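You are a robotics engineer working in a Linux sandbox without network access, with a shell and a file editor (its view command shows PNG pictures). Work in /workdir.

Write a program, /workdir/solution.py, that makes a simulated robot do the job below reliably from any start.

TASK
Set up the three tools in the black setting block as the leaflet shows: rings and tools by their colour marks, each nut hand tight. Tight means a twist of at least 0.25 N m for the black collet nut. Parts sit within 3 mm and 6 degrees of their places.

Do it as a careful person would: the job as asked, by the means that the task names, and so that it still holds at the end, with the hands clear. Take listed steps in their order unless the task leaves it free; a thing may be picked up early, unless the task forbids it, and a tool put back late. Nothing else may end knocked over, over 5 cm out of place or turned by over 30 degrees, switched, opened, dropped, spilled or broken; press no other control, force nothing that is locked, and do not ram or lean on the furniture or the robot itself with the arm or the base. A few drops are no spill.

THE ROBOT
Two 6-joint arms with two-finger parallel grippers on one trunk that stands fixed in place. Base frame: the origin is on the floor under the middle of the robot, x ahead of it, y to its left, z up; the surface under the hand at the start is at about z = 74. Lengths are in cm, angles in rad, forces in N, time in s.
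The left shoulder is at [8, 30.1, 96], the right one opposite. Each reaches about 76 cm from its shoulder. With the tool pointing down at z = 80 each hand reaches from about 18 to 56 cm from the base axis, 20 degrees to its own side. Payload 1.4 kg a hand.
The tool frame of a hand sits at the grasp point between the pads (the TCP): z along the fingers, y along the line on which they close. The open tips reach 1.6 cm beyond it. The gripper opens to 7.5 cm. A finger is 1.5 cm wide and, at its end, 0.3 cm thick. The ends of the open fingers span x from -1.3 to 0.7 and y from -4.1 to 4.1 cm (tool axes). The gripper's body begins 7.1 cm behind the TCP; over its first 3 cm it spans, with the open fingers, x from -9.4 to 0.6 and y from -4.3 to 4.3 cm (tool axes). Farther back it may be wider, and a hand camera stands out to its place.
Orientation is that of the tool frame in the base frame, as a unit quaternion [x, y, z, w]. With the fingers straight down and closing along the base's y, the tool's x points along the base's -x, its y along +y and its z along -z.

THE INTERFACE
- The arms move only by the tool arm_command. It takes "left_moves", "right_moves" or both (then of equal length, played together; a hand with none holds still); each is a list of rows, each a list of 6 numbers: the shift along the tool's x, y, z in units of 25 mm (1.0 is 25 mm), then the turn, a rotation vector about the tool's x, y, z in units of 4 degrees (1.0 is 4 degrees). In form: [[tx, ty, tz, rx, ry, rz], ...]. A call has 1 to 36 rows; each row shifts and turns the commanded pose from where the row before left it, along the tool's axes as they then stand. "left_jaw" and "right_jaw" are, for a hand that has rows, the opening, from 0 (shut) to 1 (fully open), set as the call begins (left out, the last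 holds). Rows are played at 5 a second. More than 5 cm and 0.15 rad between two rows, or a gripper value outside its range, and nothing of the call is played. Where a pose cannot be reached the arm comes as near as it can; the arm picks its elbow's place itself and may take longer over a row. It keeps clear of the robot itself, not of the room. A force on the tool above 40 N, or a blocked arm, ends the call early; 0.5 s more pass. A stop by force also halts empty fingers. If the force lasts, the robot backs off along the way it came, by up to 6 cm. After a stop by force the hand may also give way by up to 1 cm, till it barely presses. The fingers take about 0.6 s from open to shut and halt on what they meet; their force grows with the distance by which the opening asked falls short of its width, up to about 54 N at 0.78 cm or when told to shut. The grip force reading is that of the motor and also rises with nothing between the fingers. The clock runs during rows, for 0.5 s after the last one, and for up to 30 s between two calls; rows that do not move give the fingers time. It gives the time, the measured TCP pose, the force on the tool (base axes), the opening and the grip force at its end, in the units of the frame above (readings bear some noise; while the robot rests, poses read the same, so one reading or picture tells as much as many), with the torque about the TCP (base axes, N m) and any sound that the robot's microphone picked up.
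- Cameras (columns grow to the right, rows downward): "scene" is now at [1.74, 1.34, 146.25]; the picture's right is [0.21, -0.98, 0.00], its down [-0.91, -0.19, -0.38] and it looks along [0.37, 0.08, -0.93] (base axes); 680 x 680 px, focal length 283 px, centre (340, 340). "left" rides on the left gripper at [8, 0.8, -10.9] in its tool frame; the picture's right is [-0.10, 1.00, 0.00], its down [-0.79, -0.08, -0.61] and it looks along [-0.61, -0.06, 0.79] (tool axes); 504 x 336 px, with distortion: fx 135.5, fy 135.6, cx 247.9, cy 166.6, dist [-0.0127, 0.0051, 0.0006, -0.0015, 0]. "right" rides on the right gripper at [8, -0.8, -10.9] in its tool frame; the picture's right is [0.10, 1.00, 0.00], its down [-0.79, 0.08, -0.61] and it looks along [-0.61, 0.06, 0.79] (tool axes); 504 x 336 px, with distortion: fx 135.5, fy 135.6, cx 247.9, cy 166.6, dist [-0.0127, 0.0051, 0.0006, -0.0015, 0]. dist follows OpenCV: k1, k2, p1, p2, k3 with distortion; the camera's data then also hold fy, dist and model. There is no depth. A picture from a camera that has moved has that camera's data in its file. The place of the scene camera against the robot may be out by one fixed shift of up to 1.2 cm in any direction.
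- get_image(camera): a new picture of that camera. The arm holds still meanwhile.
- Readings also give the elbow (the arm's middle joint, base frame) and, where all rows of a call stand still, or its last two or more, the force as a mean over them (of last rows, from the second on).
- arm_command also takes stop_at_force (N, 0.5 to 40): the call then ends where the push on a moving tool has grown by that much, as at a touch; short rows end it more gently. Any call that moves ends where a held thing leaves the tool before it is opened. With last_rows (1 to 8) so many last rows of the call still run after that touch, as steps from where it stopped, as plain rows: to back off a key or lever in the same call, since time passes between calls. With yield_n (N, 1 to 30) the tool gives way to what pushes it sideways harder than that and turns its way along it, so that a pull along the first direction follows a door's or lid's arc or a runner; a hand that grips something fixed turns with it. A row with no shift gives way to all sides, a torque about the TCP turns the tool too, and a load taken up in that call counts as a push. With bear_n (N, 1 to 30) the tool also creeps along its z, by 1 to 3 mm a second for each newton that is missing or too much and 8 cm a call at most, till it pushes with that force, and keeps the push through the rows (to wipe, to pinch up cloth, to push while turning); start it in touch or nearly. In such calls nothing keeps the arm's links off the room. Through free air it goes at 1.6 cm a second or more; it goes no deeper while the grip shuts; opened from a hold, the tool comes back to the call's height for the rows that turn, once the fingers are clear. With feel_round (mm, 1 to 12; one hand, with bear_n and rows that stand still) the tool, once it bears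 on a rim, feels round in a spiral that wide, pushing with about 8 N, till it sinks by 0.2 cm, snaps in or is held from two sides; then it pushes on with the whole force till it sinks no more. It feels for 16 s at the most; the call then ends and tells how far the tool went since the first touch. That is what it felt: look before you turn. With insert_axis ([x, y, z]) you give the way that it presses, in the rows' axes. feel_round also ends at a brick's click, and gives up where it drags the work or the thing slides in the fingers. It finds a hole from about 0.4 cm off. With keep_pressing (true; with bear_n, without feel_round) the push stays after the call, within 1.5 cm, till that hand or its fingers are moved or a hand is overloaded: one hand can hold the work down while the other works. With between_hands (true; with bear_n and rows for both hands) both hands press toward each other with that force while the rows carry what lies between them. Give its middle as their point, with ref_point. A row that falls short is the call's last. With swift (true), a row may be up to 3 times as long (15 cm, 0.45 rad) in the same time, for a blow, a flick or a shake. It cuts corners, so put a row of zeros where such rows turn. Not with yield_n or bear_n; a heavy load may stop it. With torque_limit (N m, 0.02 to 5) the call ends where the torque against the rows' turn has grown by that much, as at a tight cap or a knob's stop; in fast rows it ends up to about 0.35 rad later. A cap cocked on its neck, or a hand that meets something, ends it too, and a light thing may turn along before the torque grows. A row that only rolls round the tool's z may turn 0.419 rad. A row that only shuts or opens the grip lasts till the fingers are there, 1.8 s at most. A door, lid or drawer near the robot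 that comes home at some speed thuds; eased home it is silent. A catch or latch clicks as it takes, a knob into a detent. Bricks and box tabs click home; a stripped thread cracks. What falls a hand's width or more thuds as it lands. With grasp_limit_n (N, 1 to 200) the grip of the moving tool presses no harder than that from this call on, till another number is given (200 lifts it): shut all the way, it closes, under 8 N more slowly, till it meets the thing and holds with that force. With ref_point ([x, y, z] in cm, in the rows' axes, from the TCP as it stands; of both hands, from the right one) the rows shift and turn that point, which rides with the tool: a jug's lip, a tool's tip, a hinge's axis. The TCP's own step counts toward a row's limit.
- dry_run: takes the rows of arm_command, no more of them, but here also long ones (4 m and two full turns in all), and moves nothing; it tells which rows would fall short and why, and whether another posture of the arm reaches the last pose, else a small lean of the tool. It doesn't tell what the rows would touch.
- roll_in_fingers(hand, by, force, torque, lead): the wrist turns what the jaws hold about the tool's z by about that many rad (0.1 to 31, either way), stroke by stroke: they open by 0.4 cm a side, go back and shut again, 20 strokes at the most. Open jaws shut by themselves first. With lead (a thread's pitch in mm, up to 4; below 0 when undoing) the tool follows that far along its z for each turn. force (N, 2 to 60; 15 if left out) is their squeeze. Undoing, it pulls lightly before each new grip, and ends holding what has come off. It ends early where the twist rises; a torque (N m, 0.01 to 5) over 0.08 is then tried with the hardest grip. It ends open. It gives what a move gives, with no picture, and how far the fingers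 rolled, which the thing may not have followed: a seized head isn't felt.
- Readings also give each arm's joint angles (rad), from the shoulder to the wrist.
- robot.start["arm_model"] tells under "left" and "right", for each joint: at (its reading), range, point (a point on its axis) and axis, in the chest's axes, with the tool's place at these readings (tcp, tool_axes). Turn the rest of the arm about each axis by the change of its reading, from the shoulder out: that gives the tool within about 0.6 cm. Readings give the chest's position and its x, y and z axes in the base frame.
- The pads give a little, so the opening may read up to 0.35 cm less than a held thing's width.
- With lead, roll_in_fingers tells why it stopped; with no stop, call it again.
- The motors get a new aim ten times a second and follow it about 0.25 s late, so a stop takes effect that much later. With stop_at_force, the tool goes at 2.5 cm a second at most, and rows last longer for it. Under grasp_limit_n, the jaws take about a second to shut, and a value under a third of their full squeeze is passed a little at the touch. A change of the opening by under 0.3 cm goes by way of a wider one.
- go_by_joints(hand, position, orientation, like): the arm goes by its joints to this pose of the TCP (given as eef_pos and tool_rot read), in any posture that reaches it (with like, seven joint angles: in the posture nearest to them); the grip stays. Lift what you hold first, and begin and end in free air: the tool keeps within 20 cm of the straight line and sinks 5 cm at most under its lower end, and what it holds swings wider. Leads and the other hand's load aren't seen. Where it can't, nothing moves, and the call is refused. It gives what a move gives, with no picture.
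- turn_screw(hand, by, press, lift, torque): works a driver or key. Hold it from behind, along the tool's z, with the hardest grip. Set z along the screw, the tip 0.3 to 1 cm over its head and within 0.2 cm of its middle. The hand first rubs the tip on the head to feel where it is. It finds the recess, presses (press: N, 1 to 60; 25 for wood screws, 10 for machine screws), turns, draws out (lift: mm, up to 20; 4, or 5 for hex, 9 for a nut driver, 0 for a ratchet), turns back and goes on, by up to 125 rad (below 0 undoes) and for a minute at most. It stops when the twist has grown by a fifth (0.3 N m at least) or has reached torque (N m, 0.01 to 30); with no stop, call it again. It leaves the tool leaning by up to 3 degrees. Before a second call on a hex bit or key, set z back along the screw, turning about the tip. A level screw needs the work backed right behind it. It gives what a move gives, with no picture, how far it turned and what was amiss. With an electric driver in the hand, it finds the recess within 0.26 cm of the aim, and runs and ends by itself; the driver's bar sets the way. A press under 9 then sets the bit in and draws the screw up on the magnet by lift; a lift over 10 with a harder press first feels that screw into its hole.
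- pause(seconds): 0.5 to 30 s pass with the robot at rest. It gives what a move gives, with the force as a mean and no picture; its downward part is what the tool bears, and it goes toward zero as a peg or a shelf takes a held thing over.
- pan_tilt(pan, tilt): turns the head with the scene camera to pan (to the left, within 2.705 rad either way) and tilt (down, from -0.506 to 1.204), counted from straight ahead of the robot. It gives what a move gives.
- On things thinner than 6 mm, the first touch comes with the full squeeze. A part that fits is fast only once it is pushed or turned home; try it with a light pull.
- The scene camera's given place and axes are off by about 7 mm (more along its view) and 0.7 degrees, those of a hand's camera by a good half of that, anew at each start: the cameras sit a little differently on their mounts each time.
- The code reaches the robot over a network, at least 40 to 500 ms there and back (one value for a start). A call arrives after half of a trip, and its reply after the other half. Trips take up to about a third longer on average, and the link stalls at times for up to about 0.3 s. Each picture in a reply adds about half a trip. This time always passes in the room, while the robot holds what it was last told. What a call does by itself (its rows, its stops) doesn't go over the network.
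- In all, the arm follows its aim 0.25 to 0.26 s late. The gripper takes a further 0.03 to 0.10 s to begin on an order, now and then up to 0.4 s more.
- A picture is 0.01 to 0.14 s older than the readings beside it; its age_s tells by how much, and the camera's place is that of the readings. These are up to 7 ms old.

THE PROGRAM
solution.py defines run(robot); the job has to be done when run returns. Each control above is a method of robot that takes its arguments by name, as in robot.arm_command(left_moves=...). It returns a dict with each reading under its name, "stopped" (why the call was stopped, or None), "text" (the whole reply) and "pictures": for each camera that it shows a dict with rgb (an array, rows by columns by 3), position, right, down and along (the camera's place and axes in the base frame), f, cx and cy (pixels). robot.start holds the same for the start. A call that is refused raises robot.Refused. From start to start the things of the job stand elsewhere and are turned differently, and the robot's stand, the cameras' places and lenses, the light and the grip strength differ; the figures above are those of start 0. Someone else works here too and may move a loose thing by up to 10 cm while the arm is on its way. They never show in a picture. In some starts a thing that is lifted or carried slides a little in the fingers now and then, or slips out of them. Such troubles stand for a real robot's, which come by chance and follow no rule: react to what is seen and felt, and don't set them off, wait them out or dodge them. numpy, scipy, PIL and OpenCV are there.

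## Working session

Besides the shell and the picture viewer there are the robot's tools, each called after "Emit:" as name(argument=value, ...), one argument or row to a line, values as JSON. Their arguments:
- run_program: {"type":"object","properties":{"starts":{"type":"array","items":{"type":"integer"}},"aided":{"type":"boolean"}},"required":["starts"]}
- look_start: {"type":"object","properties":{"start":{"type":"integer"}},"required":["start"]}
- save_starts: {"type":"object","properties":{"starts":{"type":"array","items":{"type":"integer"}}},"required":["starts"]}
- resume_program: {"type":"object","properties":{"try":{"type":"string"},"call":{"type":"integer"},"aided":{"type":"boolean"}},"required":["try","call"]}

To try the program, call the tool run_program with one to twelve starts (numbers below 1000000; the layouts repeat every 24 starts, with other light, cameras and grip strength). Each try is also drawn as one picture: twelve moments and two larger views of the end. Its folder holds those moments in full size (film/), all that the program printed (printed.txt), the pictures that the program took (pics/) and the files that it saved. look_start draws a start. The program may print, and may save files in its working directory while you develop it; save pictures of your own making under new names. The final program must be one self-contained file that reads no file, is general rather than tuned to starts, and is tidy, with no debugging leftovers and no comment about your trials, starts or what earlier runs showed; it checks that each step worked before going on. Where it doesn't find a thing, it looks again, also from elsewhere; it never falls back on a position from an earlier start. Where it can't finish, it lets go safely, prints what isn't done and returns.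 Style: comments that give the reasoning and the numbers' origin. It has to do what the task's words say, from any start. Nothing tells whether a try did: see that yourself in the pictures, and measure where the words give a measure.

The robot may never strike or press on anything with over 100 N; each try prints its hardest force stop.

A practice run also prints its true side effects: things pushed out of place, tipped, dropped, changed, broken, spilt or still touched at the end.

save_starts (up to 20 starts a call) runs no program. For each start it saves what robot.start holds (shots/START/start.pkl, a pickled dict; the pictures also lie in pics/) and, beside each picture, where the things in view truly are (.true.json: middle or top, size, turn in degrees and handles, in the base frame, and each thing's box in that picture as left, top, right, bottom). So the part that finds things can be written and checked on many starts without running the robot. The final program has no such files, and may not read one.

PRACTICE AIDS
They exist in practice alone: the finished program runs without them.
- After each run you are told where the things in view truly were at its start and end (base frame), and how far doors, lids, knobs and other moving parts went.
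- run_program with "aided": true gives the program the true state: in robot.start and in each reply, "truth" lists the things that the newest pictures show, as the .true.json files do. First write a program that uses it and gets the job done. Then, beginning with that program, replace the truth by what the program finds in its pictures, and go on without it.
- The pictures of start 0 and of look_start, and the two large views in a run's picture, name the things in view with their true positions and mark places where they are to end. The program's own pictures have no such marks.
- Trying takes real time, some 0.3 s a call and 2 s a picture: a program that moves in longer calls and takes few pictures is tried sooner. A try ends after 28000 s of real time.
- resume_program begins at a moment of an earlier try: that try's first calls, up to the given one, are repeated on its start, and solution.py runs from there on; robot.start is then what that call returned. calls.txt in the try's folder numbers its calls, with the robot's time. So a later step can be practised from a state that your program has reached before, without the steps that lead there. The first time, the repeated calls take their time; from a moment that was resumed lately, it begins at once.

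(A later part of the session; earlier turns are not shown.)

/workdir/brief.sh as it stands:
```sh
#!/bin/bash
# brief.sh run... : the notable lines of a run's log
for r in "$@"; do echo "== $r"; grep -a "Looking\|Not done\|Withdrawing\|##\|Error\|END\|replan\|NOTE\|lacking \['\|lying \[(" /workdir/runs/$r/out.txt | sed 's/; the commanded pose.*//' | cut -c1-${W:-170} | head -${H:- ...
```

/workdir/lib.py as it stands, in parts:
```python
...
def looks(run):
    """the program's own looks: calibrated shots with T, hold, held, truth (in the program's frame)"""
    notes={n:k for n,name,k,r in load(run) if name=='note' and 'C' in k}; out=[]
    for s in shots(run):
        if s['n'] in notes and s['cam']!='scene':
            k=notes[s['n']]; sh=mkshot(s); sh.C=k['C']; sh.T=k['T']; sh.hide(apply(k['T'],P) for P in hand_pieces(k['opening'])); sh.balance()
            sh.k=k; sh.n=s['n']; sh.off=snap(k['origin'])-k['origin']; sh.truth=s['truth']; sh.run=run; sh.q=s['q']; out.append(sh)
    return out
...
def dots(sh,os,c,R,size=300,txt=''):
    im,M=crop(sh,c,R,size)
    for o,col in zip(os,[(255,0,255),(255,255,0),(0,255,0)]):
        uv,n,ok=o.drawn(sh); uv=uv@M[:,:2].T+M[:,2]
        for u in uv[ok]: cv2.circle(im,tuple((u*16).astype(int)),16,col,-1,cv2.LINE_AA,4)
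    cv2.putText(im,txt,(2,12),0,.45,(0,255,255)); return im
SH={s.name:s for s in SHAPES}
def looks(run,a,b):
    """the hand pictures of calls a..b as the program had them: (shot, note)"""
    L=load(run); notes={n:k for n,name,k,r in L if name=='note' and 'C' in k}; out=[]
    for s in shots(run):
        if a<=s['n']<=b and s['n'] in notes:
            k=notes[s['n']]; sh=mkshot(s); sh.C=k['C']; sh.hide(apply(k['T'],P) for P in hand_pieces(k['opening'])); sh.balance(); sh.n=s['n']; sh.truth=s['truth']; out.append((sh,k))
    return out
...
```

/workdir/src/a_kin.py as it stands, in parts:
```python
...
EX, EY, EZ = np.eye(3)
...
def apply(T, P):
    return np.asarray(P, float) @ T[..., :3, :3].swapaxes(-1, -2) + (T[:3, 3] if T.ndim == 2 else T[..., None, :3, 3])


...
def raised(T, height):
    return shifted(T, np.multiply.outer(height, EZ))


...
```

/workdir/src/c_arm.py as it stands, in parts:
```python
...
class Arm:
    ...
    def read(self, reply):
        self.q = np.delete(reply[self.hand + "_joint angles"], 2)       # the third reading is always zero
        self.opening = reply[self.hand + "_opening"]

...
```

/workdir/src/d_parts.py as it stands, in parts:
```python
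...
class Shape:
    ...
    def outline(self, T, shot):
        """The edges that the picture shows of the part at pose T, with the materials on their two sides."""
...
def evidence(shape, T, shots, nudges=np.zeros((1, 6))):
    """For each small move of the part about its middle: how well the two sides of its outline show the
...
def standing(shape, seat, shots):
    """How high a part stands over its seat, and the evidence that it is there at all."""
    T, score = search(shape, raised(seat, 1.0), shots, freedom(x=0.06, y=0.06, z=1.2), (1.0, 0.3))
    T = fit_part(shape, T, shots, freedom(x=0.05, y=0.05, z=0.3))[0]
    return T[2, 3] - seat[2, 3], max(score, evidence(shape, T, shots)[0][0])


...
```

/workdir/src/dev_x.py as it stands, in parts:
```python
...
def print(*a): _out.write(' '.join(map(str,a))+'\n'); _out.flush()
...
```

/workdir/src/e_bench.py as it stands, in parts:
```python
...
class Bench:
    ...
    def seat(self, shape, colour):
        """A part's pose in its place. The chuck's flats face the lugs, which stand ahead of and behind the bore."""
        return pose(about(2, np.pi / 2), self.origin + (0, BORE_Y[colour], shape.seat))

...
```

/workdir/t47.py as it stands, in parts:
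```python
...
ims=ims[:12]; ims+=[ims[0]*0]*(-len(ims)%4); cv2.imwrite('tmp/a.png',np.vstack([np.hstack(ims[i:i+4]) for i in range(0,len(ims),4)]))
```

Emit:
run_program(
  starts=[173,191,48,52,199,205,212,214],
  aided=true,
)

```text
start 173: the program ran to its end; ended at 1400 s after 567 calls; force stops 0; side effects: none; picture: runs/032_start173/film.png
truly, at the start (base frame, cm): bare collet chuck middle [55.5, 40.3, 78.9], turned 40.0 degrees; red marker ring middle [45.3, 24.9, 74.7], turned 39.0 degrees; spring collet middle [54.1, -28.9, 75.7], turned 60.0 degrees; twist drill middle [64.3, -27.2, 80.2], turned 0.0 degrees; bare collet chuck middle [35.7, 20.2, 78.9], turned -176.0 degrees; yellow marker ring middle [45.7, 7.2, 74.7], turned 37.0 degrees; spring collet middle [44.5, -16.1, 75.7], turned -130.0 degrees; countersink middle [61.0, 7.4, 78.3], turned 158.0 degrees; bare collet chuck middle [56.1, 27.5, 78.9], turned -115.0 degrees; green marker ring middle [41.5, 36.4, 74.7], turned 2.0 degrees; spring collet middle [43.7, -36.5, 75.7], turned -160.0 degrees; edge finder middle [64.3, -21.7, 80.1], turned 0.0 degrees; black collet nut middle [36.4, 2.8, 75.2], turned -102.0 degrees; black collet nut middle [44.9, -0.6, 75.2], turned -180.0 degrees; black collet nut middle [40.8, -25.9, 75.2], turned -125.0 degrees; square flange middle [42.9, -45.1, 74.8], turned -95.0 degrees
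truly, at the end (base frame, cm): bare collet chuck middle [54.4, 13.9, 79.9], turned 90.0 degrees; red marker ring middle [54.4, 13.9, 81.5], turned -14.0 degrees; twist drill middle [54.4, 13.9, 88.1], turned 26.0 degrees; bare collet chuck middle [54.4, -6.1, 79.9], turned 90.0 degrees; yellow marker ring middle [54.4, 3.9, 81.5], turned 37.0 degrees; countersink middle [54.4, 3.9, 86.7], turned 149.0 degrees; bare collet chuck middle [54.4, 3.9, 79.9], turned -90.0 degrees; green marker ring middle [54.4, -6.0, 81.5], turned 3.0 degrees; edge finder middle [54.4, -6.1, 88.0], turned 20.0 degrees; black collet nut middle [54.4, 3.9, 85.1], turned -114.0 degrees; black collet nut middle [54.4, 13.9, 85.1], turned 180.0 degrees; black collet nut middle [54.4, -6.1, 85.1], turned -101.0 degrees; aluminium gripper finger middle [38.9, 57.9, 77.1], turned -90.0 degrees; aluminium gripper finger middle [38.9, 50.9, 77.1], turned -90.0 degrees; toothed steel jaw middle [38.9, 69.0, 76.2], turned -90.0 degrees; blue gripper cover middle [49.9, 56.9, 75.6], turned -90.0 degrees
ended

start 191: the program ran to its end; ended at 2449 s after 1256 calls; force stops 0; side effects: none; picture: runs/032_start191/film.png
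truly, at the start (base frame, cm): bare collet chuck middle [45.9, 22.9, 78.9], turned 86.0 degrees; red marker ring middle [32.9, 22.7, 74.7], turned -65.0 degrees; spring collet middle [39.7, 3.9, 75.7], turned -55.0 degrees; twist drill middle [53.8, -20.3, 80.2], turned -25.0 degrees; bare collet chuck middle [44.9, 33.5, 78.9], turned -16.0 degrees; yellow marker ring middle [34.4, 13.9, 74.7], turned 11.0 degrees; spring collet middle [41.0, 9.8, 75.7], turned 91.0 degrees; countersink middle [58.7, 14.9, 78.3], turned 143.0 degrees; bare collet chuck middle [65.9, 37.7, 78.9], turned -53.0 degrees; green marker ring middle [35.4, 35.8, 74.7], turned 167.0 degrees; spring collet middle [39.1, -20.9, 75.7], turned 145.0 degrees; edge finder middle [56.2, -15.4, 80.1], turned -25.0 degrees; black collet nut middle [32.9, -9.6, 75.2], turned 42.0 degrees; black collet nut middle [40.7, -9.8, 75.2], turned 32.0 degrees; black collet nut middle [29.3, -26.1, 75.2], turned 94.0 degrees; square flange middle [37.9, -45.1, 74.8], turned -95.0 degrees
truly, at the end (base frame, cm): bare collet chuck middle [49.4, 13.9, 79.9], turned 89.0 degrees; red marker ring middle [50.1, 14.5, 84.1], turned -78.0 degrees; spring collet middle [39.7, 3.9, 75.7], turned -55.0 degrees; twist drill middle [53.8, -20.3, 80.2], turned -25.0 degrees; bare collet chuck middle [49.4, 3.9, 79.9], turned -91.0 degrees; yellow marker ring middle [49.4, 3.8, 81.5], turned -10.0 degrees; spring collet middle [41.0, 9.8, 75.7], turned 91.0 degrees; countersink middle [58.7, 14.9, 78.3], turned 143.0 degrees; bare collet chuck middle [49.4, -6.1, 79.9], turned -89.0 degrees; green marker ring middle [49.4, -6.1, 81.9], turned 38.0 degrees; spring collet middle [39.1, -20.9, 75.7], turned 145.0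 degrees; edge finder middle [56.2, -15.4, 80.1], turned -25.0 degrees; black collet nut middle [32.9, -9.6, 75.2], turned 42.0 degrees; black collet nut middle [40.7, -9.8, 75.2], turned 32.0 degrees; black collet nut middle [29.3, -26.1, 75.2], turned 94.0 degrees; aluminium gripper finger middle [33.9, 57.9, 77.1], turned -90.0 degrees
ended

start 48: the program ran to its end; ended at 1335 s after 535 calls; force stops 0; side effects: none; picture: runs/032_start48/film.png
truly, at the start (base frame, cm): bare collet chuck middle [42.0, 32.3, 78.9], turned -50.0 degrees; red marker ring middle [31.3, 35.5, 74.7], turned -123.0 degrees; spring collet middle [36.8, -23.3, 75.7], turned 47.0 degrees; twist drill middle [55.4, -18.7, 80.2], turned 14.0 degrees; bare collet chuck middle [51.8, 51.2, 78.9], turned 7.0 degrees; yellow marker ring middle [31.7, 27.6, 74.7], turned 179.0 degrees; spring collet middle [38.1, 13.9, 75.7], turned -164.0 degrees; countersink middle [35.5, 21.4, 78.3], turned 43.0 degrees; bare collet chuck middle [40.9, 57.2, 78.9], turned -52.0 degrees; green marker ring middle [50.8, 38.6, 74.7], turned 73.0 degrees; spring collet middle [67.2, -23.4, 75.7], turned -154.0 degrees; edge finder middle [54.1, -13.4, 80.1], turned 14.0 degrees; black collet nut middle [33.1, 5.4, 75.2], turned -90.0 degrees; black collet nut middle [28.8, -1.7, 75.2], turned -47.0 degrees; black collet nut middle [37.1, -8.1, 75.2], turned 96.0 degrees; brass bush middle [33.9, -39.1, 75.0], turned -90.0 degrees
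truly, at the end (base frame, cm): bare collet chuck middle [49.4, 18.9, 79.9], turned -90.0 degrees; red marker ring middle [49.3, 28.9, 81.5], turned -113.0 degrees; twist drill middle [49.3, 28.9, 88.1], turned 76.0 degrees; bare collet chuck middle [49.4, 8.9, 79.9], turned -90.0 degrees; yellow marker ring middle [49.4, 18.8, 81.5], turned 39.0 degrees; countersink middle [49.4, 18.9, 86.7], turned 23.0 degrees; bare collet chuck middle [49.4, 28.9, 79.9], turned -90.0 degrees; green marker ring middle [49.4, 8.9, 81.5], turned 122.0 degrees; edge finder middle [49.3, 8.8, 88.0], turned 33.0 degrees; black collet nut middle [49.4, 28.9, 85.1], turned -68.0 degrees; black collet nut middle [49.4, 18.9, 85.1], turned -77.0 degrees; black collet nut middle [49.4, 8.9, 85.1], turned 98.0 degrees; aluminium gripper finger middle [33.9, 65.9, 77.1], turned -90.0 degrees; aluminium gripper finger middle [33.9, 72.9, 77.1], turned -90.0 degrees; white box right side middle [33.8, -65.9, 74.1], turned to 0.0 degrees (shut 90.0, open 0.0); white box middle [44.9, -65.9, 74.1], turned 180.0 degrees
truly, parts that move: white box inner wall turns from 90 (shut) to 0 (open) degrees: 0 at the start, 0 to 0 on the way, 0 at the end; white box right front ear turns from 90 (shut) to 0 (open) degrees: -0 at the start, -0 to -0 on the way, -0 at the end; white box left front ear turns from 90 (shut) to 0 (open) degrees: -0 at the start, -0 to -0 on the way, -0 at the end; white box right side turns from 90 (shut) to 0 (open) degrees: 0 at the start, 0 to 0 on the way, 0 at the end
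ended

start 52: the program ran to its end; ended at 1245 s after 498 calls; force stops 0; side effects: none; picture: runs/032_start52/film.png
truly, at the start (base frame, cm): bare collet chuck middle [41.2, 22.7, 78.9], turned 8.0 degrees; red marker ring middle [32.3, 19.1, 74.7], turned -178.0 degrees; spring collet middle [42.2, -32.3, 75.7], turned 82.0 degrees; twist drill middle [53.0, -21.2, 80.2], turned -1.0 degrees; bare collet chuck middle [56.5, 18.1, 78.9], turned -157.0 degrees; yellow marker ring middle [41.6, 6.0, 74.7], turned 172.0 degrees; spring collet middle [61.2, -26.9, 75.7], turned 133.0 degrees; countersink middle [67.0, -20.8, 78.3], turned -164.0 degrees; bare collet chuck middle [47.8, 31.4, 78.9], turned -147.0 degrees; green marker ring middle [33.7, 32.1, 74.7], turned 54.0 degrees; spring collet middle [32.6, -5.4, 75.7], turned 74.0 degrees; edge finder middle [53.1, -15.7, 80.1], turned -1.0 degrees; black collet nut middle [39.0, -4.1, 75.2], turned -116.0 degrees; black collet nut middle [38.4, -11.7, 75.2], turned -42.0 degrees; black collet nut middle [36.2, -20.1, 75.2], turned 165.0 degrees; brass bush middle [33.9, -49.1, 75.0], turned -90.0 degrees
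truly, at the end (base frame, cm): bare collet chuck middle [49.4, -1.1, 79.9], turned -91.0 degrees; red marker ring middle [49.4, 18.9, 81.5], turned -178.0 degrees; twist drill middle [49.4, 19.0, 88.1], turned 36.0 degrees; bare collet chuck middle [49.4, 18.9, 79.9], turned -90.0 degrees; yellow marker ring middle [49.5, 8.8, 81.5], turned 151.0 degrees; countersink middle [49.5, 8.8, 86.7], turned -144.0 degrees; bare collet chuck middle [49.4, 8.9, 79.9], turned -90.0 degrees; green marker ring middle [49.4, -1.1, 81.5], turned 103.0 degrees; edge finder middle [49.4, -1.1, 88.0], turned 28.0 degrees; black collet nut middle [49.4, 8.9, 85.1], turned -118.0 degrees; black collet nut middle [49.4, 18.9, 85.1], turned -22.0 degrees; black collet nut middle [49.4, -1.1, 85.1], turned 164.0 degrees; aluminium gripper finger middle [33.9, 62.9, 77.1], turned -90.0 degrees; aluminium gripper finger middle [33.9, 55.9, 77.1], turned -90.0 degrees; blue gripper cover middle [44.9, 61.9, 75.6], turned -90.0 degrees; white box right front ear middle [33.8, -65.2, 74.1], turned to -0.0 degrees (shut 90.0, open 0.0)
truly, parts that move: white box right front ear turns from 90 (shut) to 0 (open) degrees: -0 at the start, -0 to -0 on the way, -0 at the end
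ended

start 199: the program ran to its end; ended at 1599 s after 668 calls; force stops 0; side effects: none; picture: runs/032_start199/film.png
truly, at the start (base frame, cm): bare collet chuck middle [56.2, 30.4, 78.9], turned -19.0 degrees; red marker ring middle [40.2, 25.2, 74.7], turned 62.0 degrees; spring collet middle [47.4, 5.6, 75.7], turned 158.0 degrees; twist drill middle [66.8, -32.5, 80.2], turned -22.0 degrees; bare collet chuck middle [69.8, 31.2, 78.9], turned 155.0 degrees; yellow marker ring middle [51.8, 17.7, 74.7], turned -19.0 degrees; spring collet middle [56.3, -38.9, 75.7], turned -148.0 degrees; countersink middle [48.1, -29.2, 78.3], turned -152.0 degrees; bare collet chuck middle [74.6, 42.4, 78.9], turned 179.0 degrees; green marker ring middle [43.5, 41.4, 74.7], turned -60.0 degrees; spring collet middle [47.7, -7.3, 75.7], turned 178.0 degrees; edge finder middle [68.8, -27.4, 80.1], turned -22.0 degrees; black collet nut middle [40.1, 7.6, 75.2], turned -170.0 degrees; black collet nut middle [41.7, -6.2, 75.2], turned -160.0 degrees; black collet nut middle [44.9, -22.5, 75.2], turned 49.0 degrees; brass bush middle [43.9, -54.1, 75.0], turned -90.0 degrees
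truly, at the end (base frame, cm): bare collet chuck middle [59.4, 13.9, 79.9], turned -90.0 degrees; red marker ring middle [59.4, 13.9, 81.5], turned 102.0 degrees; twist drill middle [59.3, 13.9, 88.1], turned 2.0 degrees; bare collet chuck middle [59.4, 3.9, 79.9], turned 89.0 degrees; yellow marker ring middle [59.4, 3.9, 81.5], turned -40.0 degrees; countersink middle [59.3, 3.8, 86.7], turned -163.0 degrees; bare collet chuck middle [59.4, -6.1, 79.9], turned 90.0 degrees; green marker ring middle [59.4, -6.1, 81.5], turned -60.0 degrees; edge finder middle [59.4, -6.1, 88.0], turned 21.0 degrees; black collet nut middle [59.4, 13.9, 85.1], turned -166.0 degrees; black collet nut middle [59.4, 3.9, 85.1], turned -163.0 degrees; black collet nut middle [59.4, -6.1, 85.1], turned 67.0 degrees; aluminium gripper finger middle [43.9, 57.9, 77.1], turned -90.0 degrees; aluminium gripper finger middle [43.9, 50.9, 77.1], turned -90.0 degrees; toothed steel jaw middle [43.9, 69.0, 76.2], turned -90.0 degrees; brass bush middle [43.9, -54.1, 75.0], turned -90.0 degrees
ended

start 205: the program ran to its end; ended at 1244 s after 675 calls; force stops 0; side effects: none; picture: runs/032_start205/film.png
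truly, at the start (base frame, cm): bare collet chuck middle [32.9, 39.0, 78.9], turned -43.0 degrees; red marker ring middle [33.2, 21.8, 74.7], turned -9.0 degrees; spring collet middle [39.6, -1.8, 75.7], turned -62.0 degrees; twist drill middle [53.0, -32.6, 80.2], turned 3.0 degrees; bare collet chuck middle [56.5, 16.5, 78.9], turned 171.0 degrees; yellow marker ring middle [41.5, 11.9, 74.7], turned 61.0 degrees; spring collet middle [40.7, 3.0, 75.7], turned 92.0 degrees; countersink middle [28.9, -28.6, 78.3], turned -171.0 degrees; bare collet chuck middle [50.0, 27.0, 78.9], turned -14.0 degrees; green marker ring middle [48.0, 36.2, 74.7], turned -97.0 degrees; spring collet middle [33.0, -13.1, 75.7], turned 170.0 degrees; edge finder middle [52.7, -27.1, 80.1], turned 3.0 degrees; black collet nut middle [41.1, -10.0, 75.2], turned -134.0 degrees; black collet nut middle [27.0, -13.6, 75.2], turned 52.0 degrees; black collet nut middle [34.6, -29.5, 75.2], turned 68.0 degrees; square flange middle [37.9, -45.1, 74.8], turned -95.0 degrees
truly, at the end (base frame, cm): bare collet chuck middle [49.4, 13.9, 79.9], turned -90.0 degrees; red marker ring middle [49.4, 13.9, 81.5], turned -9.0 degrees; spring collet middle [39.6, -1.8, 75.7], turned -62.0 degrees; twist drill middle [53.0, -32.6, 80.2], turned 3.0 degrees; bare collet chuck middle [49.4, 3.9, 79.9], turned 89.0 degrees; yellow marker ring middle [49.5, 3.9, 81.5], turned 32.0 degrees; spring collet middle [40.7, 3.0, 75.7], turned 92.0 degrees; countersink middle [28.9, -28.6, 78.3], turned -171.0 degrees; bare collet chuck middle [49.4, -6.1, 79.9], turned -91.0 degrees; green marker ring middle [50.0, -6.8, 84.1], turned -142.0 degrees; spring collet middle [33.0, -13.1, 75.7], turned 170.0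 degrees; edge finder middle [52.7, -27.1, 80.1], turned 3.0 degrees; black collet nut middle [41.1, -10.0, 75.2], turned -134.0 degrees; black collet nut middle [27.0, -13.6, 75.2], turned 52.0 degrees; black collet nut middle [34.6, -29.5, 75.2], turned 68.0 degrees; aluminium gripper finger middle [33.9, 57.9, 77.1], turned -90.0 degrees
ended

start 212: the program ran to its end; ended at 1462 s after 746 calls; force stops 3, the hardest at 40 N; side effects: ts ring2 on the floor; picture: runs/032_start212/film.png
truly, at the start (base frame, cm): bare collet chuck middle [38.1, 36.1, 78.9], turned -106.0 degrees; red marker ring middle [38.2, 18.9, 74.7], turned 84.0 degrees; spring collet middle [33.4, -9.3, 75.7], turned 159.0 degrees; twist drill middle [62.7, -26.5, 80.2], turned -5.0 degrees; bare collet chuck middle [49.0, 29.1, 78.9], turned -171.0 degrees; yellow marker ring middle [45.1, 9.1, 74.7], turned -122.0 degrees; spring collet middle [45.4, -21.0, 75.7], turned -168.0 degrees; countersink middle [62.4, -1.1, 78.3], turned -80.0 degrees; bare collet chuck middle [60.5, 24.3, 78.9], turned 54.0 degrees; green marker ring middle [41.2, 27.3, 74.7], turned -1.0 degrees; spring collet middle [69.8, -27.1, 75.7], turned 74.0 degrees; edge finder middle [63.2, -21.0, 80.1], turned -5.0 degrees; black collet nut middle [45.8, -10.1, 75.2], turned 3.0 degrees; black collet nut middle [37.3, -16.0, 75.2], turned -150.0 degrees; black collet nut middle [41.4, -38.9, 75.2], turned -84.0 degrees; square flange middle [42.9, -50.1, 74.8], turned -95.0 degrees
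truly, at the end (base frame, cm): bare collet chuck middle [54.4, 8.9, 79.9], turned -91.0 degrees; red marker ring middle [54.4, 8.9, 81.5], turned 96.0 degrees; spring collet middle [33.4, -9.3, 75.7], turned 159.0 degrees; twist drill middle [62.7, -26.5, 80.2], turned -5.0 degrees; bare collet chuck middle [54.4, -11.1, 80.0], turned -93.0 degrees; yellow marker ring middle [54.4, -1.0, 81.5], turned -132.0 degrees; spring collet middle [45.4, -21.0, 75.7], turned -168.0 degrees; countersink middle [41.9, -0.1, 78.3], turned -47.0 degrees; bare collet chuck middle [54.4, -1.1, 79.9], turned 89.0 degrees; green marker ring middle [-11.2, 110.2, 0.7], turned -173.0 degrees; spring collet middle [69.8, -27.1, 75.7], turned 74.0 degrees; edge finder middle [63.2, -21.0, 80.1], turned -5.0 degrees; black collet nut middle [45.8, -10.1, 75.2], turned 3.0 degrees; black collet nut middle [37.3, -16.0, 75.2], turned -150.0 degrees; black collet nut middle [41.4, -38.9, 75.2], turned -84.0 degrees; aluminium gripper finger middle [38.9, 52.9, 77.1], turned -90.0 degrees
ended

start 214: the program ran to its end; ended at 1191 s after 497 calls; force stops 0; side effects: none; picture: runs/032_start214/film.png
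truly, at the start (base frame, cm): bare collet chuck middle [31.8, 28.8, 78.9], turned 152.0 degrees; red marker ring middle [34.3, 14.6, 74.7], turned -70.0 degrees; spring collet middle [62.4, -39.9, 75.7], turned -122.0 degrees; twist drill middle [55.6, -42.0, 80.2], turned 0.0 degrees; bare collet chuck middle [43.8, 35.5, 78.9], turned -132.0 degrees; yellow marker ring middle [44.9, 13.0, 74.7], turned -153.0 degrees; spring collet middle [34.6, -43.4, 75.7], turned 94.0 degrees; countersink middle [30.4, -32.9, 78.3], turned 94.0 degrees; bare collet chuck middle [55.9, 14.8, 78.9], turned -159.0 degrees; green marker ring middle [46.1, 25.8, 74.7], turned 166.0 degrees; spring collet middle [28.6, -28.0, 75.7], turned -60.0 degrees; edge finder middle [55.6, -36.5, 80.1], turned 0.0 degrees; black collet nut middle [37.6, -10.7, 75.2], turned -135.0 degrees; black collet nut middle [38.7, -21.4, 75.2], turned -19.0 degrees; black collet nut middle [40.1, -43.2, 75.2], turned -4.0 degrees; aluminium gripper finger middle [33.9, 40.9, 77.1], turned -90.0 degrees
truly, at the end (base frame, cm): bare collet chuck middle [49.4, -16.1, 79.9], turned 89.0 degrees; red marker ring middle [49.5, 3.9, 81.5], turned -91.0 degrees; twist drill middle [49.4, 3.9, 88.1], turned 50.0 degrees; bare collet chuck middle [49.4, 3.9, 79.9], turned -91.0 degrees; yellow marker ring middle [49.4, -6.1, 81.5], turned -153.0 degrees; countersink middle [49.4, -6.1, 86.7], turned 124.0 degrees; bare collet chuck middle [49.4, -6.1, 79.9], turned 90.0 degrees; green marker ring middle [49.3, -16.0, 81.5], turned 83.0 degrees; edge finder middle [49.3, -16.1, 88.0], turned 29.0 degrees; black collet nut middle [49.4, 3.9, 85.1], turned 157.0 degrees; black collet nut middle [49.4,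 -16.1, 85.1], turned -31.0 degrees; black collet nut middle [49.4, -6.1, 85.1], turned 17.0 degrees; toothed steel jaw middle [33.9, 59.0, 76.2], turned -90.0 degrees; spacer middle [42.9, -64.1, 74.8], turned -90.0 degrees; brass bush middle [33.9, -64.1, 75.0], turned -90.0 degrees; square flange middle [37.9, -55.1, 74.8], turned -95.0 degrees
ended
```

```bash
cd /workdir; H=9 W=150 ./brief.sh 032_start191 032_start205 032_start212 032_start173 032_start48 032_start52 032_start199 032_start214
```

```text
== 032_start191
Looking again: the rings don't get to their places
Looking again: the rings don't get to their places
Looking again: stopped in row 8 (left hand): the held thing left the tool
 806 1547.8 SURVEY origin [50.   4.4 74. ] lacking ['red ring'] lying [] cpu 38 mem 364
Looking again: no ring in sight and reach for the red place
 897 1736.8 SURVEY origin [50.   4.4 74. ] lacking ['red ring'] lying [] cpu 43 mem 364
Looking again: no ring in sight and reach for the red place
 918 1779.5 SURVEY origin [50.   4.4 74. ] lacking ['red ring'] lying [] cpu 47 mem 364
Looking again: no ring in sight and reach for the red place
== 032_start205
Looking again: the fingers missed the green ring
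 199  390.0 SURVEY origin [48.8  2.6 74. ] lacking ['green ring'] lying [] cpu 18 mem 367
Looking again: no ring in sight and reach for the green place
 274  531.8   NOTE standing green ring dz 1.66 score 0.16
 274  531.8 SURVEY origin [48.8  2.6 74. ] lacking ['green ring'] lying [] cpu 23 mem 367
Looking again: no ring in sight and reach for the green place
 295  567.9 SURVEY origin [48.8  2.6 74. ] lacking ['green ring'] lying [] cpu 26 mem 367
Looking again: no ring in sight and reach for the green place
 316  604.6 SURVEY origin [48.8  2.6 74. ] lacking ['green ring'] lying [] cpu 29 mem 367
== 032_start212
Looking again: stopped in row 10 (right hand): the held thing left the tool
Looking again: the collet chuck isn't where it was seen
Looking again: stopped in row 4 (left hand): the arm was blocked
Looking again: stopped in row 6 (left hand): the arm was blocked
 248  488.7 SURVEY origin [54.8 -1.  74. ] lacking ['green ring'] lying [('collet chuck', array([42.77, 24.38, 76.9 ]))] cpu 42 mem 361
 248  488.7 FETCH collet chuck [42.77 24.38 76.9 ] left lean 10 head 9 cost 5.8 -> [59.29 34.6 ] NOTE toppled skew 0 slant 80 goal up 0.0
 262  532.8 FETCH collet chuck [59.29 34.6  76.9 ] left lean 50 head -0 cost 0.3 -> [42.8 31.8] NOTE toppled skew 0 slant 40 goal up 1.0
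Looking again: the collet chuck has slipped from the fingers
Looking again: stopped in row 8 (left hand): the force on the tool passed its limit at 40 N (the readings are from after the stop)
== 032_start173
 297  711.3   ## stopped in row 4 (left hand): the torque grew by the amount asked
 369  933.4   ## stopped in row 12 (left hand): the torque grew by the amount asked
 436 1139.2   ## stopped in row 17 (right hand): the torque grew by the amount asked
 567 1399.7 END cpu 29 mem 359
== 032_start48
 278  662.2   ## stopped in row 15 (left hand): the torque grew by the amount asked
 340  862.5   ## stopped in row 14 (left hand): the torque grew by the amount asked
 401 1061.7   ## stopped in row 23 (left hand): the torque grew by the amount asked
 535 1335.2 END cpu 29 mem 365
== 032_start52
 244  584.2   ## stopped in row 14 (left hand): the torque grew by the amount asked
 304  781.0   ## stopped in row 16 (left hand): the torque grew by the amount asked
 372  997.9   ## stopped in row 17 (right hand): the torque grew by the amount asked
 498 1244.7 END cpu 27 mem 364
== 032_start199
 325  761.5   ## stopped in row 13 (left hand): the torque grew by the amount asked
 400  990.4   ## stopped in row 11 (left hand): the torque grew by the amount asked
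 477 1224.4   ## stopped in row 10 (right hand): the torque grew by the amount asked
 599 1470.6   NOTE lower failed
 668 1599.2 END cpu 28 mem 365
== 032_start214
 259  598.1   ## stopped in row 15 (right hand): the torque grew by the amount asked
 328  799.4   ## stopped in row 11 (left hand): the torque grew by the amount asked
 387  985.0   ## stopped in row 14 (right hand): the torque grew by the amount asked
 497 1190.5 END cpu 26 mem 365
```

```bash
cd /workdir && grep -a -n "FETCH green ring" -A32 runs/032_start205/out.txt | head -42 | cut -c1-165
```

```text
45: 111  216.4 FETCH green ring [47.31 34.85 74.  ] left lean 33 head 10 cost 0.1 -> green 
46- 114  224.6   seen score 2.70 moved [0.01 0.   0.  ] true-est [-0.02  0.05  0.  ] tilt 0/0
47- 115  226.6     at grasp [-0.05 -0.13 -0.01]
48- 117  231.8   lifted op 5.18 true-est [-0.03  0.13 -0.05] tilt 0/0
49- 120  239.3   inhand d [ 0.   -0.    0.02] true-est [ 0.08 -0.01  0.02] tilt 1/1
50- 125  249.5     crept 4 [-0.07 -0.09  0.03]
51- 126  251.2     down cmd 3.00 foot [-0.09  0.07  3.01] F [-3.3  1.5  0.4] true-est [ 0.29 -0.07  0.19] tilt 0/0
52- 129  256.7     crept 2 [-0.04 -0.01 -0.2 ]
53- 130  258.4     down cmd 1.30 foot [ 0.14 -0.11  2.48] F [0.2 1.  4.9] true-est [ 0.27 -0.1   0.12] tilt 1/1
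54- 135  268.4     crept 4 [ 0.42 -0.27  0.83]
55- 136  270.3     down cmd 1.30 foot [ 0.45 -0.59  2.25] F [ 0.9 -0.3 12. ] true-est [ 0.16 -0.02  0.35] tilt 44/1
56- 141  280.2     crept 4 [ 0.67 -0.45 -0.1 ]
57- 142  281.9     down cmd 1.30 foot [ 0.48 -0.41  2.45] F [ 2.5 -2.8  3. ] true-est [ 0.15 -0.11  0.25] tilt 43/3
58- 147  291.7     crept 4 [ 0.34 -0.46 -0.26]
59- 148  293.4     down cmd 1.30 foot [ 0.56 -0.33  2.34] F [ 1.  -1.6  8.9] true-est [ 0.05 -0.18  0.26] tilt 43/2
60- 153  303.2     crept 4 [ 0.52 -0.2   0.1 ]
61- 154  305.0     down cmd 1.30 foot [ 0.37 -0.61  2.44] F [0.4 3.1 5.8] true-est [ 0.15 -0.01  0.26] tilt 43/2
62- 158  312.8     crept 3 [-0.04 -0.11 -0.02]
63- 159  314.5     down cmd 1.30 foot [ 0.51 -0.45  2.38] F [-1.8  0.6  6.4] true-est [ 0.09 -0.05  0.22] tilt 44/0
64- 164  324.5     crept 4 [ 0.77 -0.6   0.29]
65- 165  326.4     down cmd 1.30 foot [ 0.39 -0.35  2.4 ] F [ 3.  -1.9  6. ] true-est [ 0.13 -0.07  0.3 ] tilt 40/3
66- 168  330.9   PUT true-est [ 0.5 -0.4  2.7] tilt 40/0
67- 169  330.9   standing green ring dz 2.60 score 0.34
68: 169  330.9 FETCH green ring [48.8 -7.4 83.4] right lean 18 head 30 cost 0.0 -> green 
69- 175  349.7     at grasp [ 0.06 -0.01  0.26]
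70- 176  351.8     crept 1 [-0.1   0.01 -0.28]
71-Looking again: the fingers missed the green ring
72- 177  355.9 WITHDRAW head pan, tilt: [0.0, 0.998] [('green marker ring', [50.0, -6.8, 84.1], 43)]
73- 181  365.4     locate share 0.86 [ 0.26 -0.27 -1.23] [-0.32 -0.22  0.62]
74- 199  390.0 SURVEY origin [48.8  2.6 74. ] lacking ['green ring'] lying [] cpu 18 mem 367
75- 199  390.0 FETCH red ring [32.48 20.45 74.  ] left lean 10 head -20 cost 0.1 -> red 
76- 203  406.5   seen score 2.45 moved [0.   0.06 0.  ] true-est [ 0.02 -0.01  0.  ] tilt 0/0
77- 204  408.6     at grasp [-0.15  0.12  0.02]
78- 206  412.7   lifted op 5.15 true-est [-0.07 -0.03 -0.04] tilt 0/0
79- 209  419.4   inhand d [ 0.   -0.   -0.09] true-est [-0.01  0.07  0.02] tilt 0/0
80- 212  425.2     crept 2 [-0.08 -0.03 -0.14]
81- 213  426.9     down cmd 3.00 foot [-0.05  0.04  3.18] F [-0.6  0.1  0.4] true-est [ 0.05 -0.05  0.02] tilt 0/0
82- 218  436.6     crept 4 [ 0.06  0.07 -0.02]
83- 219  438.3     down cmd 1.30 foot [-0.08 -0.09  1.56] F [-1.8  1.   1.4] true-est [ 0.08 -0.01  0.04] tilt 0/0
84- 220  440.0     down cmd -0.10 foot [-0.11 -0.07  0.03] F [0.3 0.  1.2] true-est [ 0.01 -0.02  0.07] tilt 0/0
85- 223  444.6   PUT true-est [-0.1  0.   0. ] tilt 0/0
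86- 224  444.6   standing red ring dz -0.02 score 0.34
```

```bash
cd /workdir && grep -a -n "FETCH .* ring\|standing .* ring\|PUT" runs/032_start191/out.txt | sed -n 4,24p | cut -c1-135; grep -a -n "FETCH green ring" -A24 runs/032_start191/out.txt | head -26 | cut -c1-150
```

```text
33:  79  164.6 FETCH yellow ring [35.01 14.44 74.  ] right lean 30 head 60 cost 0.1 -> yellow 
44: 107  231.0   PUT true-est [-0.1 -0.1  0. ] tilt 0/0
45: 108  231.0   standing yellow ring dz -0.00 score 0.34
46: 108  231.0 FETCH red ring [33.4  23.28 74.  ] left lean 10 head -10 cost 0.2 -> red 
56: 133  290.6   PUT true-est [-0.1  0.   0. ] tilt 0/0
57: 134  290.6   standing red ring dz 0.82 score 0.36
58: 134  290.6 FETCH red ring [50.   14.4  81.62] left lean 18 head -20 cost 0.0 -> red 
67: 156  334.3   PUT true-est [-0.1  0.1  0. ] tilt 0/0
68: 157  334.3   standing red ring dz 0.77 score 0.35
69: 157  334.3 FETCH red ring [50.   14.4  81.57] left lean 18 head -20 cost 0.0 -> red 
79: 180  379.6   PUT true-est [-0.1  0.1  0. ] tilt 0/0
80: 181  379.6   standing red ring dz 0.75 score 0.34
81: 181  379.6 FETCH red ring [50.   14.4  81.55] left lean 18 head -20 cost 0.0 -> red 
90: 203  423.0   PUT true-est [-0.2  0.1  0. ] tilt 0/0
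91: 204  423.0   standing red ring dz 0.96 score 0.34
92: 204  423.0 FETCH red ring [50.   14.4  81.76] left lean 18 head -20 cost 0.0 -> red 
101: 228  470.7   PUT true-est [-0.1  0.1  0. ] tilt 0/0
102: 229  470.7   standing red ring dz 0.73 score 0.34
103: 229  470.7 FETCH red ring [50.   14.4  81.53] left lean 18 head -20 cost 0.0 -> red 
112: 250  511.5   PUT true-est [-0.2  0.1  0. ] tilt 0/0
113: 251  511.5   standing red ring dz 0.97 score 0.34
362: 806 1547.8 FETCH green ring [35.94 36.21 74.  ] left lean 33 head 90 cost 0.5 -> green 
363- 810 1564.8   seen score 2.69 moved [-0.17 -0.27  0.  ] true-est [0.14 0.36 0.  ] tilt 0/0
364- 811 1567.4     at grasp [-0.01 -0.06  0.09]
365- 813 1571.8   lifted op 5.16 true-est [ 0.06  0.37 -0.04] tilt 0/0
366- 817 1583.7   inhand d [ 0.01 -0.01  0.09] true-est [ 0.34 -0.27 -0.06] tilt 1/0
367- 820 1590.5     crept 2 [-0.03  0.06  0.06]
368- 821 1592.4     down cmd 3.00 foot [ 0.05 -0.1   3.89] F [0.  0.5 3.7] true-est [ 0.45 -0.2  -0.09] tilt 3/0
369- 826 1602.9     crept 4 [0.12 0.08 0.31]
370- 827 1605.0     down cmd 3.00 foot [ 0.46 -0.5   4.02] F [-1.2  1.8  3.6] true-est [ 0.35 -0.3  -0.12] tilt 2/1
371- 830 1611.1     crept 2 [-0.02 -0.05 -0.04]
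372- 831 1613.0     down cmd 3.00 foot [-0.25  0.08  3.54] F [ 1.3 -0.4  1. ] true-est [ 0.35 -0.19 -0.14] tilt 3/0
373- 832 1614.4     down cmd 2.60 foot [-0.3   0.14  3.26] F [ 1.2 -0.8 -0.4] true-est [ 0.4  -0.24 -0.06] tilt 3/0
374- 837 1624.8     crept 4 [-0.04 -0.03 -0.04]
375- 838 1626.6     down cmd 1.30 foot [-0.29  0.08  2.42] F [-1.4  0.3  4.7] true-est [ 0.39 -0.19 -0.02] tilt 4/0
376- 840 1630.5     crept 1 [-0.07 -0.01 -0.04]
377- 841 1632.3     down cmd 1.30 foot [-0.06 -0.    2.46] F [0.9 0.2 7.3] true-est [ 0.36 -0.29  0.04] tilt 5/0
378- 846 1643.0     crept 4 [-0.13  0.    0.02]
379- 847 1644.9     down cmd 1.30 foot [-0.39  0.31  2.01] F [ 0.2 -0.5  0. ] true-est [ 0.39 -0.21 -0.11] tilt 4/1
380- 851 1653.2     crept 3 [0.01 0.02 0.11]
381- 852 1655.1     down cmd 1.30 foot [0.06 0.42 2.58] F [ 0.3 -0.7  9.6] true-est [ 0.34 -0.32  0.02] tilt 4/0
382- 855 1661.2     crept 2 [-0.03  0.1  -0.07]
383- 856 1663.1     down cmd 1.30 foot [-0.31  0.04  2.35] F [0.  1.7 5.9] true-est [ 0.42 -0.24 -0.05] tilt 6/0
384- 861 1674.0     crept 4 [-0.13  0.32 -0.12]
385- 862 1675.9     down cmd 1.30 foot [-0.03 -0.04  2.4 ] F [-1.5  0.7  5.3] true-est [ 0.33 -0.15  0.  ] tilt 8/0
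386- 867 1686.6     crept 4 [-0.04 -0.01  0.24]
```

```bash
cd /workdir && sed -n 1,400p runs/032_start212/out.txt | grep -a -v "locate share\|crept\|inhand\|at grasp" | head -46 | cut -c1-200
```

```text
  23   33.1 SURVEY origin [54.8 -1.  74. ] lacking [] lying [] cpu 10 mem 361
  23   33.1 FETCH countersink [62.67 -1.01 74.  ] right lean 45 head 30 cost 5.3 -> [42.4 -0.2] 
  27   49.5   seen score 2.11 moved [-0.08 -0.01  0.  ] true-est [0.11 0.01 0.05] tilt 0/0
  30   57.2   lifted op 2.40 true-est [-0.05  0.13 -0.1 ] tilt 2/2
Looking again: stopped in row 10 (right hand): the held thing left the tool; the commanded pose is now the measured one
  33   61.8 WITHDRAW head pan, tilt: [0.0, 0.998] []
  54   95.6 SURVEY origin [54.8 -1.  74. ] lacking [] lying [] cpu 16 mem 361
  54   95.6 FETCH countersink [61.55 -1.65 74.  ] right lean 42 head 20 cost 5.3 -> [42.4 -0.2] 
  58  111.4   seen score 2.29 moved [-0.02 -0.    0.  ] true-est [-0.03 -0.05  0.05] tilt 0/0
  61  118.3   lifted op 2.42 true-est [-0.12 -0.   -0.24] tilt 2/1
  65  127.8     down cmd -0.10 foot [-0.08  0.06 -0.02] F [ 0.1  0.5 -0.1] true-est [-0.02  0.03  0.07] tilt 1/0
  68  132.8   PUT true-est [-0.2   0.2   0.05] tilt 0/0
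  68  132.8 FETCH collet chuck [38.43 36.12 74.  ] left lean 25 head -26 cost 0.1 -> red 
  72  147.3   seen score 3.63 moved [-0.15  0.16  0.  ] true-est [ 0.12 -0.07  0.01] tilt 0/0 dyaw -0
  75  154.6   lifted op 3.89 true-est [ 0.02 -0.08 -0.24] tilt 1/1 dyaw -0
  84  174.4     down cmd 2.00 foot [-0.1   0.02  2.05] F [ 0.2 -0.2 -5.6] true-est [ 0.2  -0.02 -0.04] tilt 1/0 dyaw -1
  85  176.4     down cmd -0.10 foot [-0.2  -0.03  0.09] F [ 0.  -0.6 -3.6] true-est [0.18 0.03 0.02] tilt 1/0 dyaw -1
  88  181.0   PUT true-est [-0.1   0.    0.01] tilt 0/0 dyaw -1
  89  181.0   standing collet chuck dz -0.06 score 0.45
  89  181.0 FETCH collet chuck [60.77 24.33 74.  ] left lean 33 head -54 cost 0.3 -> yellow 
  92  188.0   seen score 0.11 moved [0.58 0.54 0.  ] true-est [4.45 0.63 0.01] tilt 0/0 dyaw -2
  94  190.5   seen score 0.06 moved [0.29 0.37 0.  ] true-est [4.74 0.8  0.01] tilt 0/0 dyaw -2
Looking again: the collet chuck isn't where it was seen
  95  193.0 WITHDRAW head pan, tilt: [0.0, 0.998] []
 118  228.7 SURVEY origin [54.8 -1.  74. ] lacking [] lying [] cpu 24 mem 361
 118  228.7 FETCH collet chuck [65.81 25.43 74.  ] left lean 39 head -35 cost 0.5 -> yellow 
 122  245.3   seen score 3.54 moved [-0.07  0.13  0.  ] true-est [ 0.06 -0.06  0.01] tilt 0/0 dyaw -1
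 125  251.6   lifted op 3.96 true-est [-0.12 -0.01 -0.54] tilt 3/2 dyaw 0
 132  266.5     down cmd 2.00 foot [ 0.02 -0.    2.07] F [ 3.1 -3.1 -5.8] true-est [-0.01 -0.01 -0.06] tilt 1/0 dyaw 0
 133  268.5     down cmd -0.10 foot [-0.03  0.01  0.1 ] F [-1.4  1.7 -5.7] true-est [-0.07 -0.02  0.11] tilt 1/0 dyaw 0
 136  273.1   PUT true-est [-0.1   0.    0.01] tilt 0/0 dyaw -1
 137  273.1   standing collet chuck dz -0.05 score 0.39
 137  273.1 FETCH collet chuck [49.21 29.06 74.  ] left lean 48 head 39 cost 0.9 -> green 
 140  280.1   seen score 3.70 moved [ 0.05 -0.15  0.  ] true-est [0.04 0.29 0.01] tilt 0/0 dyaw -2
 143  286.1   lifted op 3.91 true-est [-0.12  0.22 -0.32] tilt 2/1 dyaw -2
 150  302.2     down cmd 2.00 foot [ 0.14 -0.18  3.55] F [ 2.6 -0.8  0.5] true-est [ 0.07 -0.26 -0.34] tilt 1/1 dyaw -3
 154  309.2     down cmd 2.00 foot [ 0.24 -0.86  3.47] F [-1.5  1.1  0.8] true-est [ 0.18 -0.25 -0.26] tilt 1/1 dyaw -3
 160  320.4     down cmd 2.00 foot [-0.04  0.26  2.81] F [ 1.7 -0.8 -6.1] true-est [ 0.07 -0.17 -0.5 ] tilt 2/0 dyaw -3
 165  329.5     down cmd 2.00 foot [ 0.25 -0.02  3.45] F [ 2.1 -0.7 -0.1] true-est [ 0.06 -0.21 -0.34] tilt 1/0 dyaw -3
 171  340.9     down cmd 2.00 foot [-0.24  0.05  2.37] F [-0.7  1.1 -6.4] true-est [ 0.15 -0.23 -0.36] tilt 2/0 dyaw -3
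 172  342.8     down cmd -0.10 foot [-0.19  0.1   1.14] F [ 0.   1.4 -5.5] true-est [ 0.13 -0.29 -0.33] tilt 2/0 dyaw -3
 173  344.2     down cmd -0.50 foot [-0.16  0.12  0.87] F [-0.5  1.8 -4. ] true-est [ 0.09 -0.21 -0.36] tilt 2/0 dyaw -3
Looking again: stopped in row 4 (left hand): the arm was blocked; the commanded pose is now the measured one
 176  348.1 WITHDRAW stops so far: 1 []
 181  364.7     down cmd -0.10 foot [0.06 0.03 0.14] F [ 0.  -0.4 -6. ] true-est [-0.1   0.26 -0.03] tilt 1/0 dyaw -3
 184  369.3   PUT true-est [-0.16  0.19  0.01] tilt 0/0 dyaw -3
```

```bash
cd /workdir && sed -n 1,400p runs/032_start212/out.txt | grep -a -v "locate share\|inhand\|at grasp" | awk '/ 184  369.3/{f=1} f' | head -34 | cut -c1-190
```

```text
 184  369.3   PUT true-est [-0.16  0.19  0.01] tilt 0/0 dyaw -3
 206  402.6 SURVEY origin [54.8 -1.  74. ] lacking [] lying [] cpu 31 mem 361
 206  402.6 FETCH collet chuck [49.1  29.01 74.  ] left lean 48 head 39 cost 0.9 -> green 
 210  418.0   seen score 3.58 moved [ 0.03 -0.18  0.  ] true-est [-0.03  0.27  0.01] tilt 0/0 dyaw -2
 213  424.0   lifted op 3.89 true-est [-0.14  0.15 -0.37] tilt 2/1 dyaw -3
 220  440.5     crept 2 [-0.02  0.02 -0.23]
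 221  442.2     down cmd 2.00 foot [-0.21  0.19  1.95] F [ 0.2  0.2 -5.8] true-est [ 0.16 -0.24 -0.14] tilt 1/1 dyaw -3
Looking again: stopped in row 6 (left hand): the arm was blocked; the commanded pose is now the measured one
 224  446.6 WITHDRAW stops so far: 2 []
 248  488.7 SURVEY origin [54.8 -1.  74. ] lacking ['green ring'] lying [('collet chuck', array([42.77, 24.38, 76.9 ]))] cpu 42 mem 361
 248  488.7 FETCH collet chuck [42.77 24.38 76.9 ] left lean 10 head 9 cost 5.8 -> [59.29 34.6 ] NOTE toppled skew 0 slant 80 goal up 0.0
 252  511.3   seen score 1.47 moved [ 0.09 -0.11  0.  ] true-est [-0.13  0.09  0.2 ] tilt 90/90 dyaw -89
 255  518.6   lifted op 5.52 true-est [-0.21  0.05 -0.04] tilt 89/89 dyaw 82
 259  528.2     down cmd -0.10 foot [0.06 0.06 0.19] F [-2.1 -0.2 -4.4] true-est [-0.16  0.04  0.05] tilt 90/90 dyaw 82
 262  532.8   PUT true-est [-0.1  0.1  0.2] tilt 90/90 dyaw -89
 262  532.8 FETCH collet chuck [59.29 34.6  76.9 ] left lean 50 head -0 cost 0.3 -> [42.8 31.8] NOTE toppled skew 0 slant 40 goal up 1.0
 265  539.5   seen score 1.53 moved [-0.1   0.17  0.  ] true-est [-0.01  0.    0.2 ] tilt 90/90 dyaw -90
 268  545.5   lifted op 5.47 true-est [-0.15  0.02 -0.17] tilt 89/89 dyaw -60
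 273  560.1     down cmd -0.10 foot [0.11 0.21 0.1 ] F [-2.6 -1.1 -5.3] true-est [-0.29 -0.16  0.01] tilt 1/1 dyaw -7
 276  564.7   PUT true-est [-0.1   0.2   0.01] tilt 0/0 dyaw -8
 276  564.7 FETCH collet chuck [42.8 31.8 74. ] left lean 48 head -60 cost 1.2 -> green 
 280  575.8   seen score 2.70 moved [-0.27  0.34  0.  ] true-est [ 0.17 -0.14  0.01] tilt 0/0 dyaw -3
 283  583.5   lifted op 3.89 true-est [ 0.08 -0.   -0.21] tilt 0/0 dyaw -3
 292  604.9     crept 4 [ 0.31 -0.51  0.93]
 293  607.1     down cmd 2.00 foot [ 0.73 -0.94  4.31] F [-7.8  5.8  3. ] true-est [-0.08 -0.18 -0.99] tilt 4/3 dyaw -4
 298  617.5     crept 4 [-0.12  0.37 -1.02]
 299  619.1     down cmd 2.00 foot [-0.06  0.15  1.9 ] F [ 6.6 -5.1 -5.6] true-est [ 0.01 -0.1  -1.49] tilt 3/1 dyaw -3
 300  621.0     down cmd -0.10 foot [-0.14  0.02  1.48] F [ 1.6 -0.2 -1.2] true-est [ 0.07 -0.11 -1.27] tilt 3/1 dyaw -3
 301  622.4     down cmd -0.50 foot [-0.09 -0.02  1.47] F [1.2 1.3 2.2] true-est [-0.05 -0.08 -1.36] tilt 3/0 dyaw -3
 302  623.9     down cmd -0.50 foot [-0.1   0.03  1.29] F [-1.4  1.8 -1. ] true-est [ 0.08 -0.13 -1.18] tilt 2/0 dyaw -3
 303  625.6     down cmd -0.50 foot [-0.2   0.14  1.53] F [-9.   4.6 -3.3] true-est [-0.04 -0.24 -1.41] tilt 2/2 dyaw -1
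 304  627.6     down cmd -0.50 foot [-0.12 -0.07  1.41] F [ 1.6  0.4 -0.6] true-est [ 0.02 -0.01 -1.3 ] tilt 2/0 dyaw -5
 305  629.7     down cmd -0.50 foot [-0.03 -0.14  1.62] F [-2.3 -0.5 -3.5] true-est [-0.17  0.02 -1.51] tilt 1/1 dyaw 5
 306  632.0     down cmd -0.50 foot [ 0.46 -0.58  1.61] F [ 3.3 -1.4 -2.2] true-est [-0.47  0.41 -1.5 ] tilt 1/1 dyaw -12
```

```bash
cd /workdir && cat > t76.py <<'E'
import sys
exec(open('lib.py').read())
np.set_printoptions(precision=2,suppress=True,linewidth=200)
run='032_start191'; ims=[]
for n,col in((108,'yellow'),(134,'red'),(204,'red')):
    sh,k=looks(run,n,n)[0]; B=Bench(k['origin']); shape=SH[col+' ring']; seat=B.seat(shape,col)
    h,s=standing(shape,seat,[sh]); print(n,h,s,np.array([evidence(shape,raised(seat,z),[sh])[0][0] for z in np.arange(-.4,1.6,.2)]))
    ims.append(dots(sh,[shape.outline(seat,sh)[0],shape.outline(raised(seat,h),sh)[0]],apply(seat,.7*EZ),5,400,str(n)))
cv2.imwrite('tmp/a.png',np.hstack(ims))
E
python3 t76.py
```

```text
108 -0.003706129180699236 0.33561629505567653 [0.3  0.3  0.27 0.24 0.22 0.23 0.17 0.1  0.07 0.06]
134 0.8231231616017851 0.3601471208349554 [0.3  0.28 0.24 0.24 0.29 0.35 0.33 0.25 0.18 0.15]
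204 0.9562899725412137 0.33528709260043593 [0.28 0.27 0.23 0.23 0.28 0.32 0.27 0.17 0.12 0.1 ]
```

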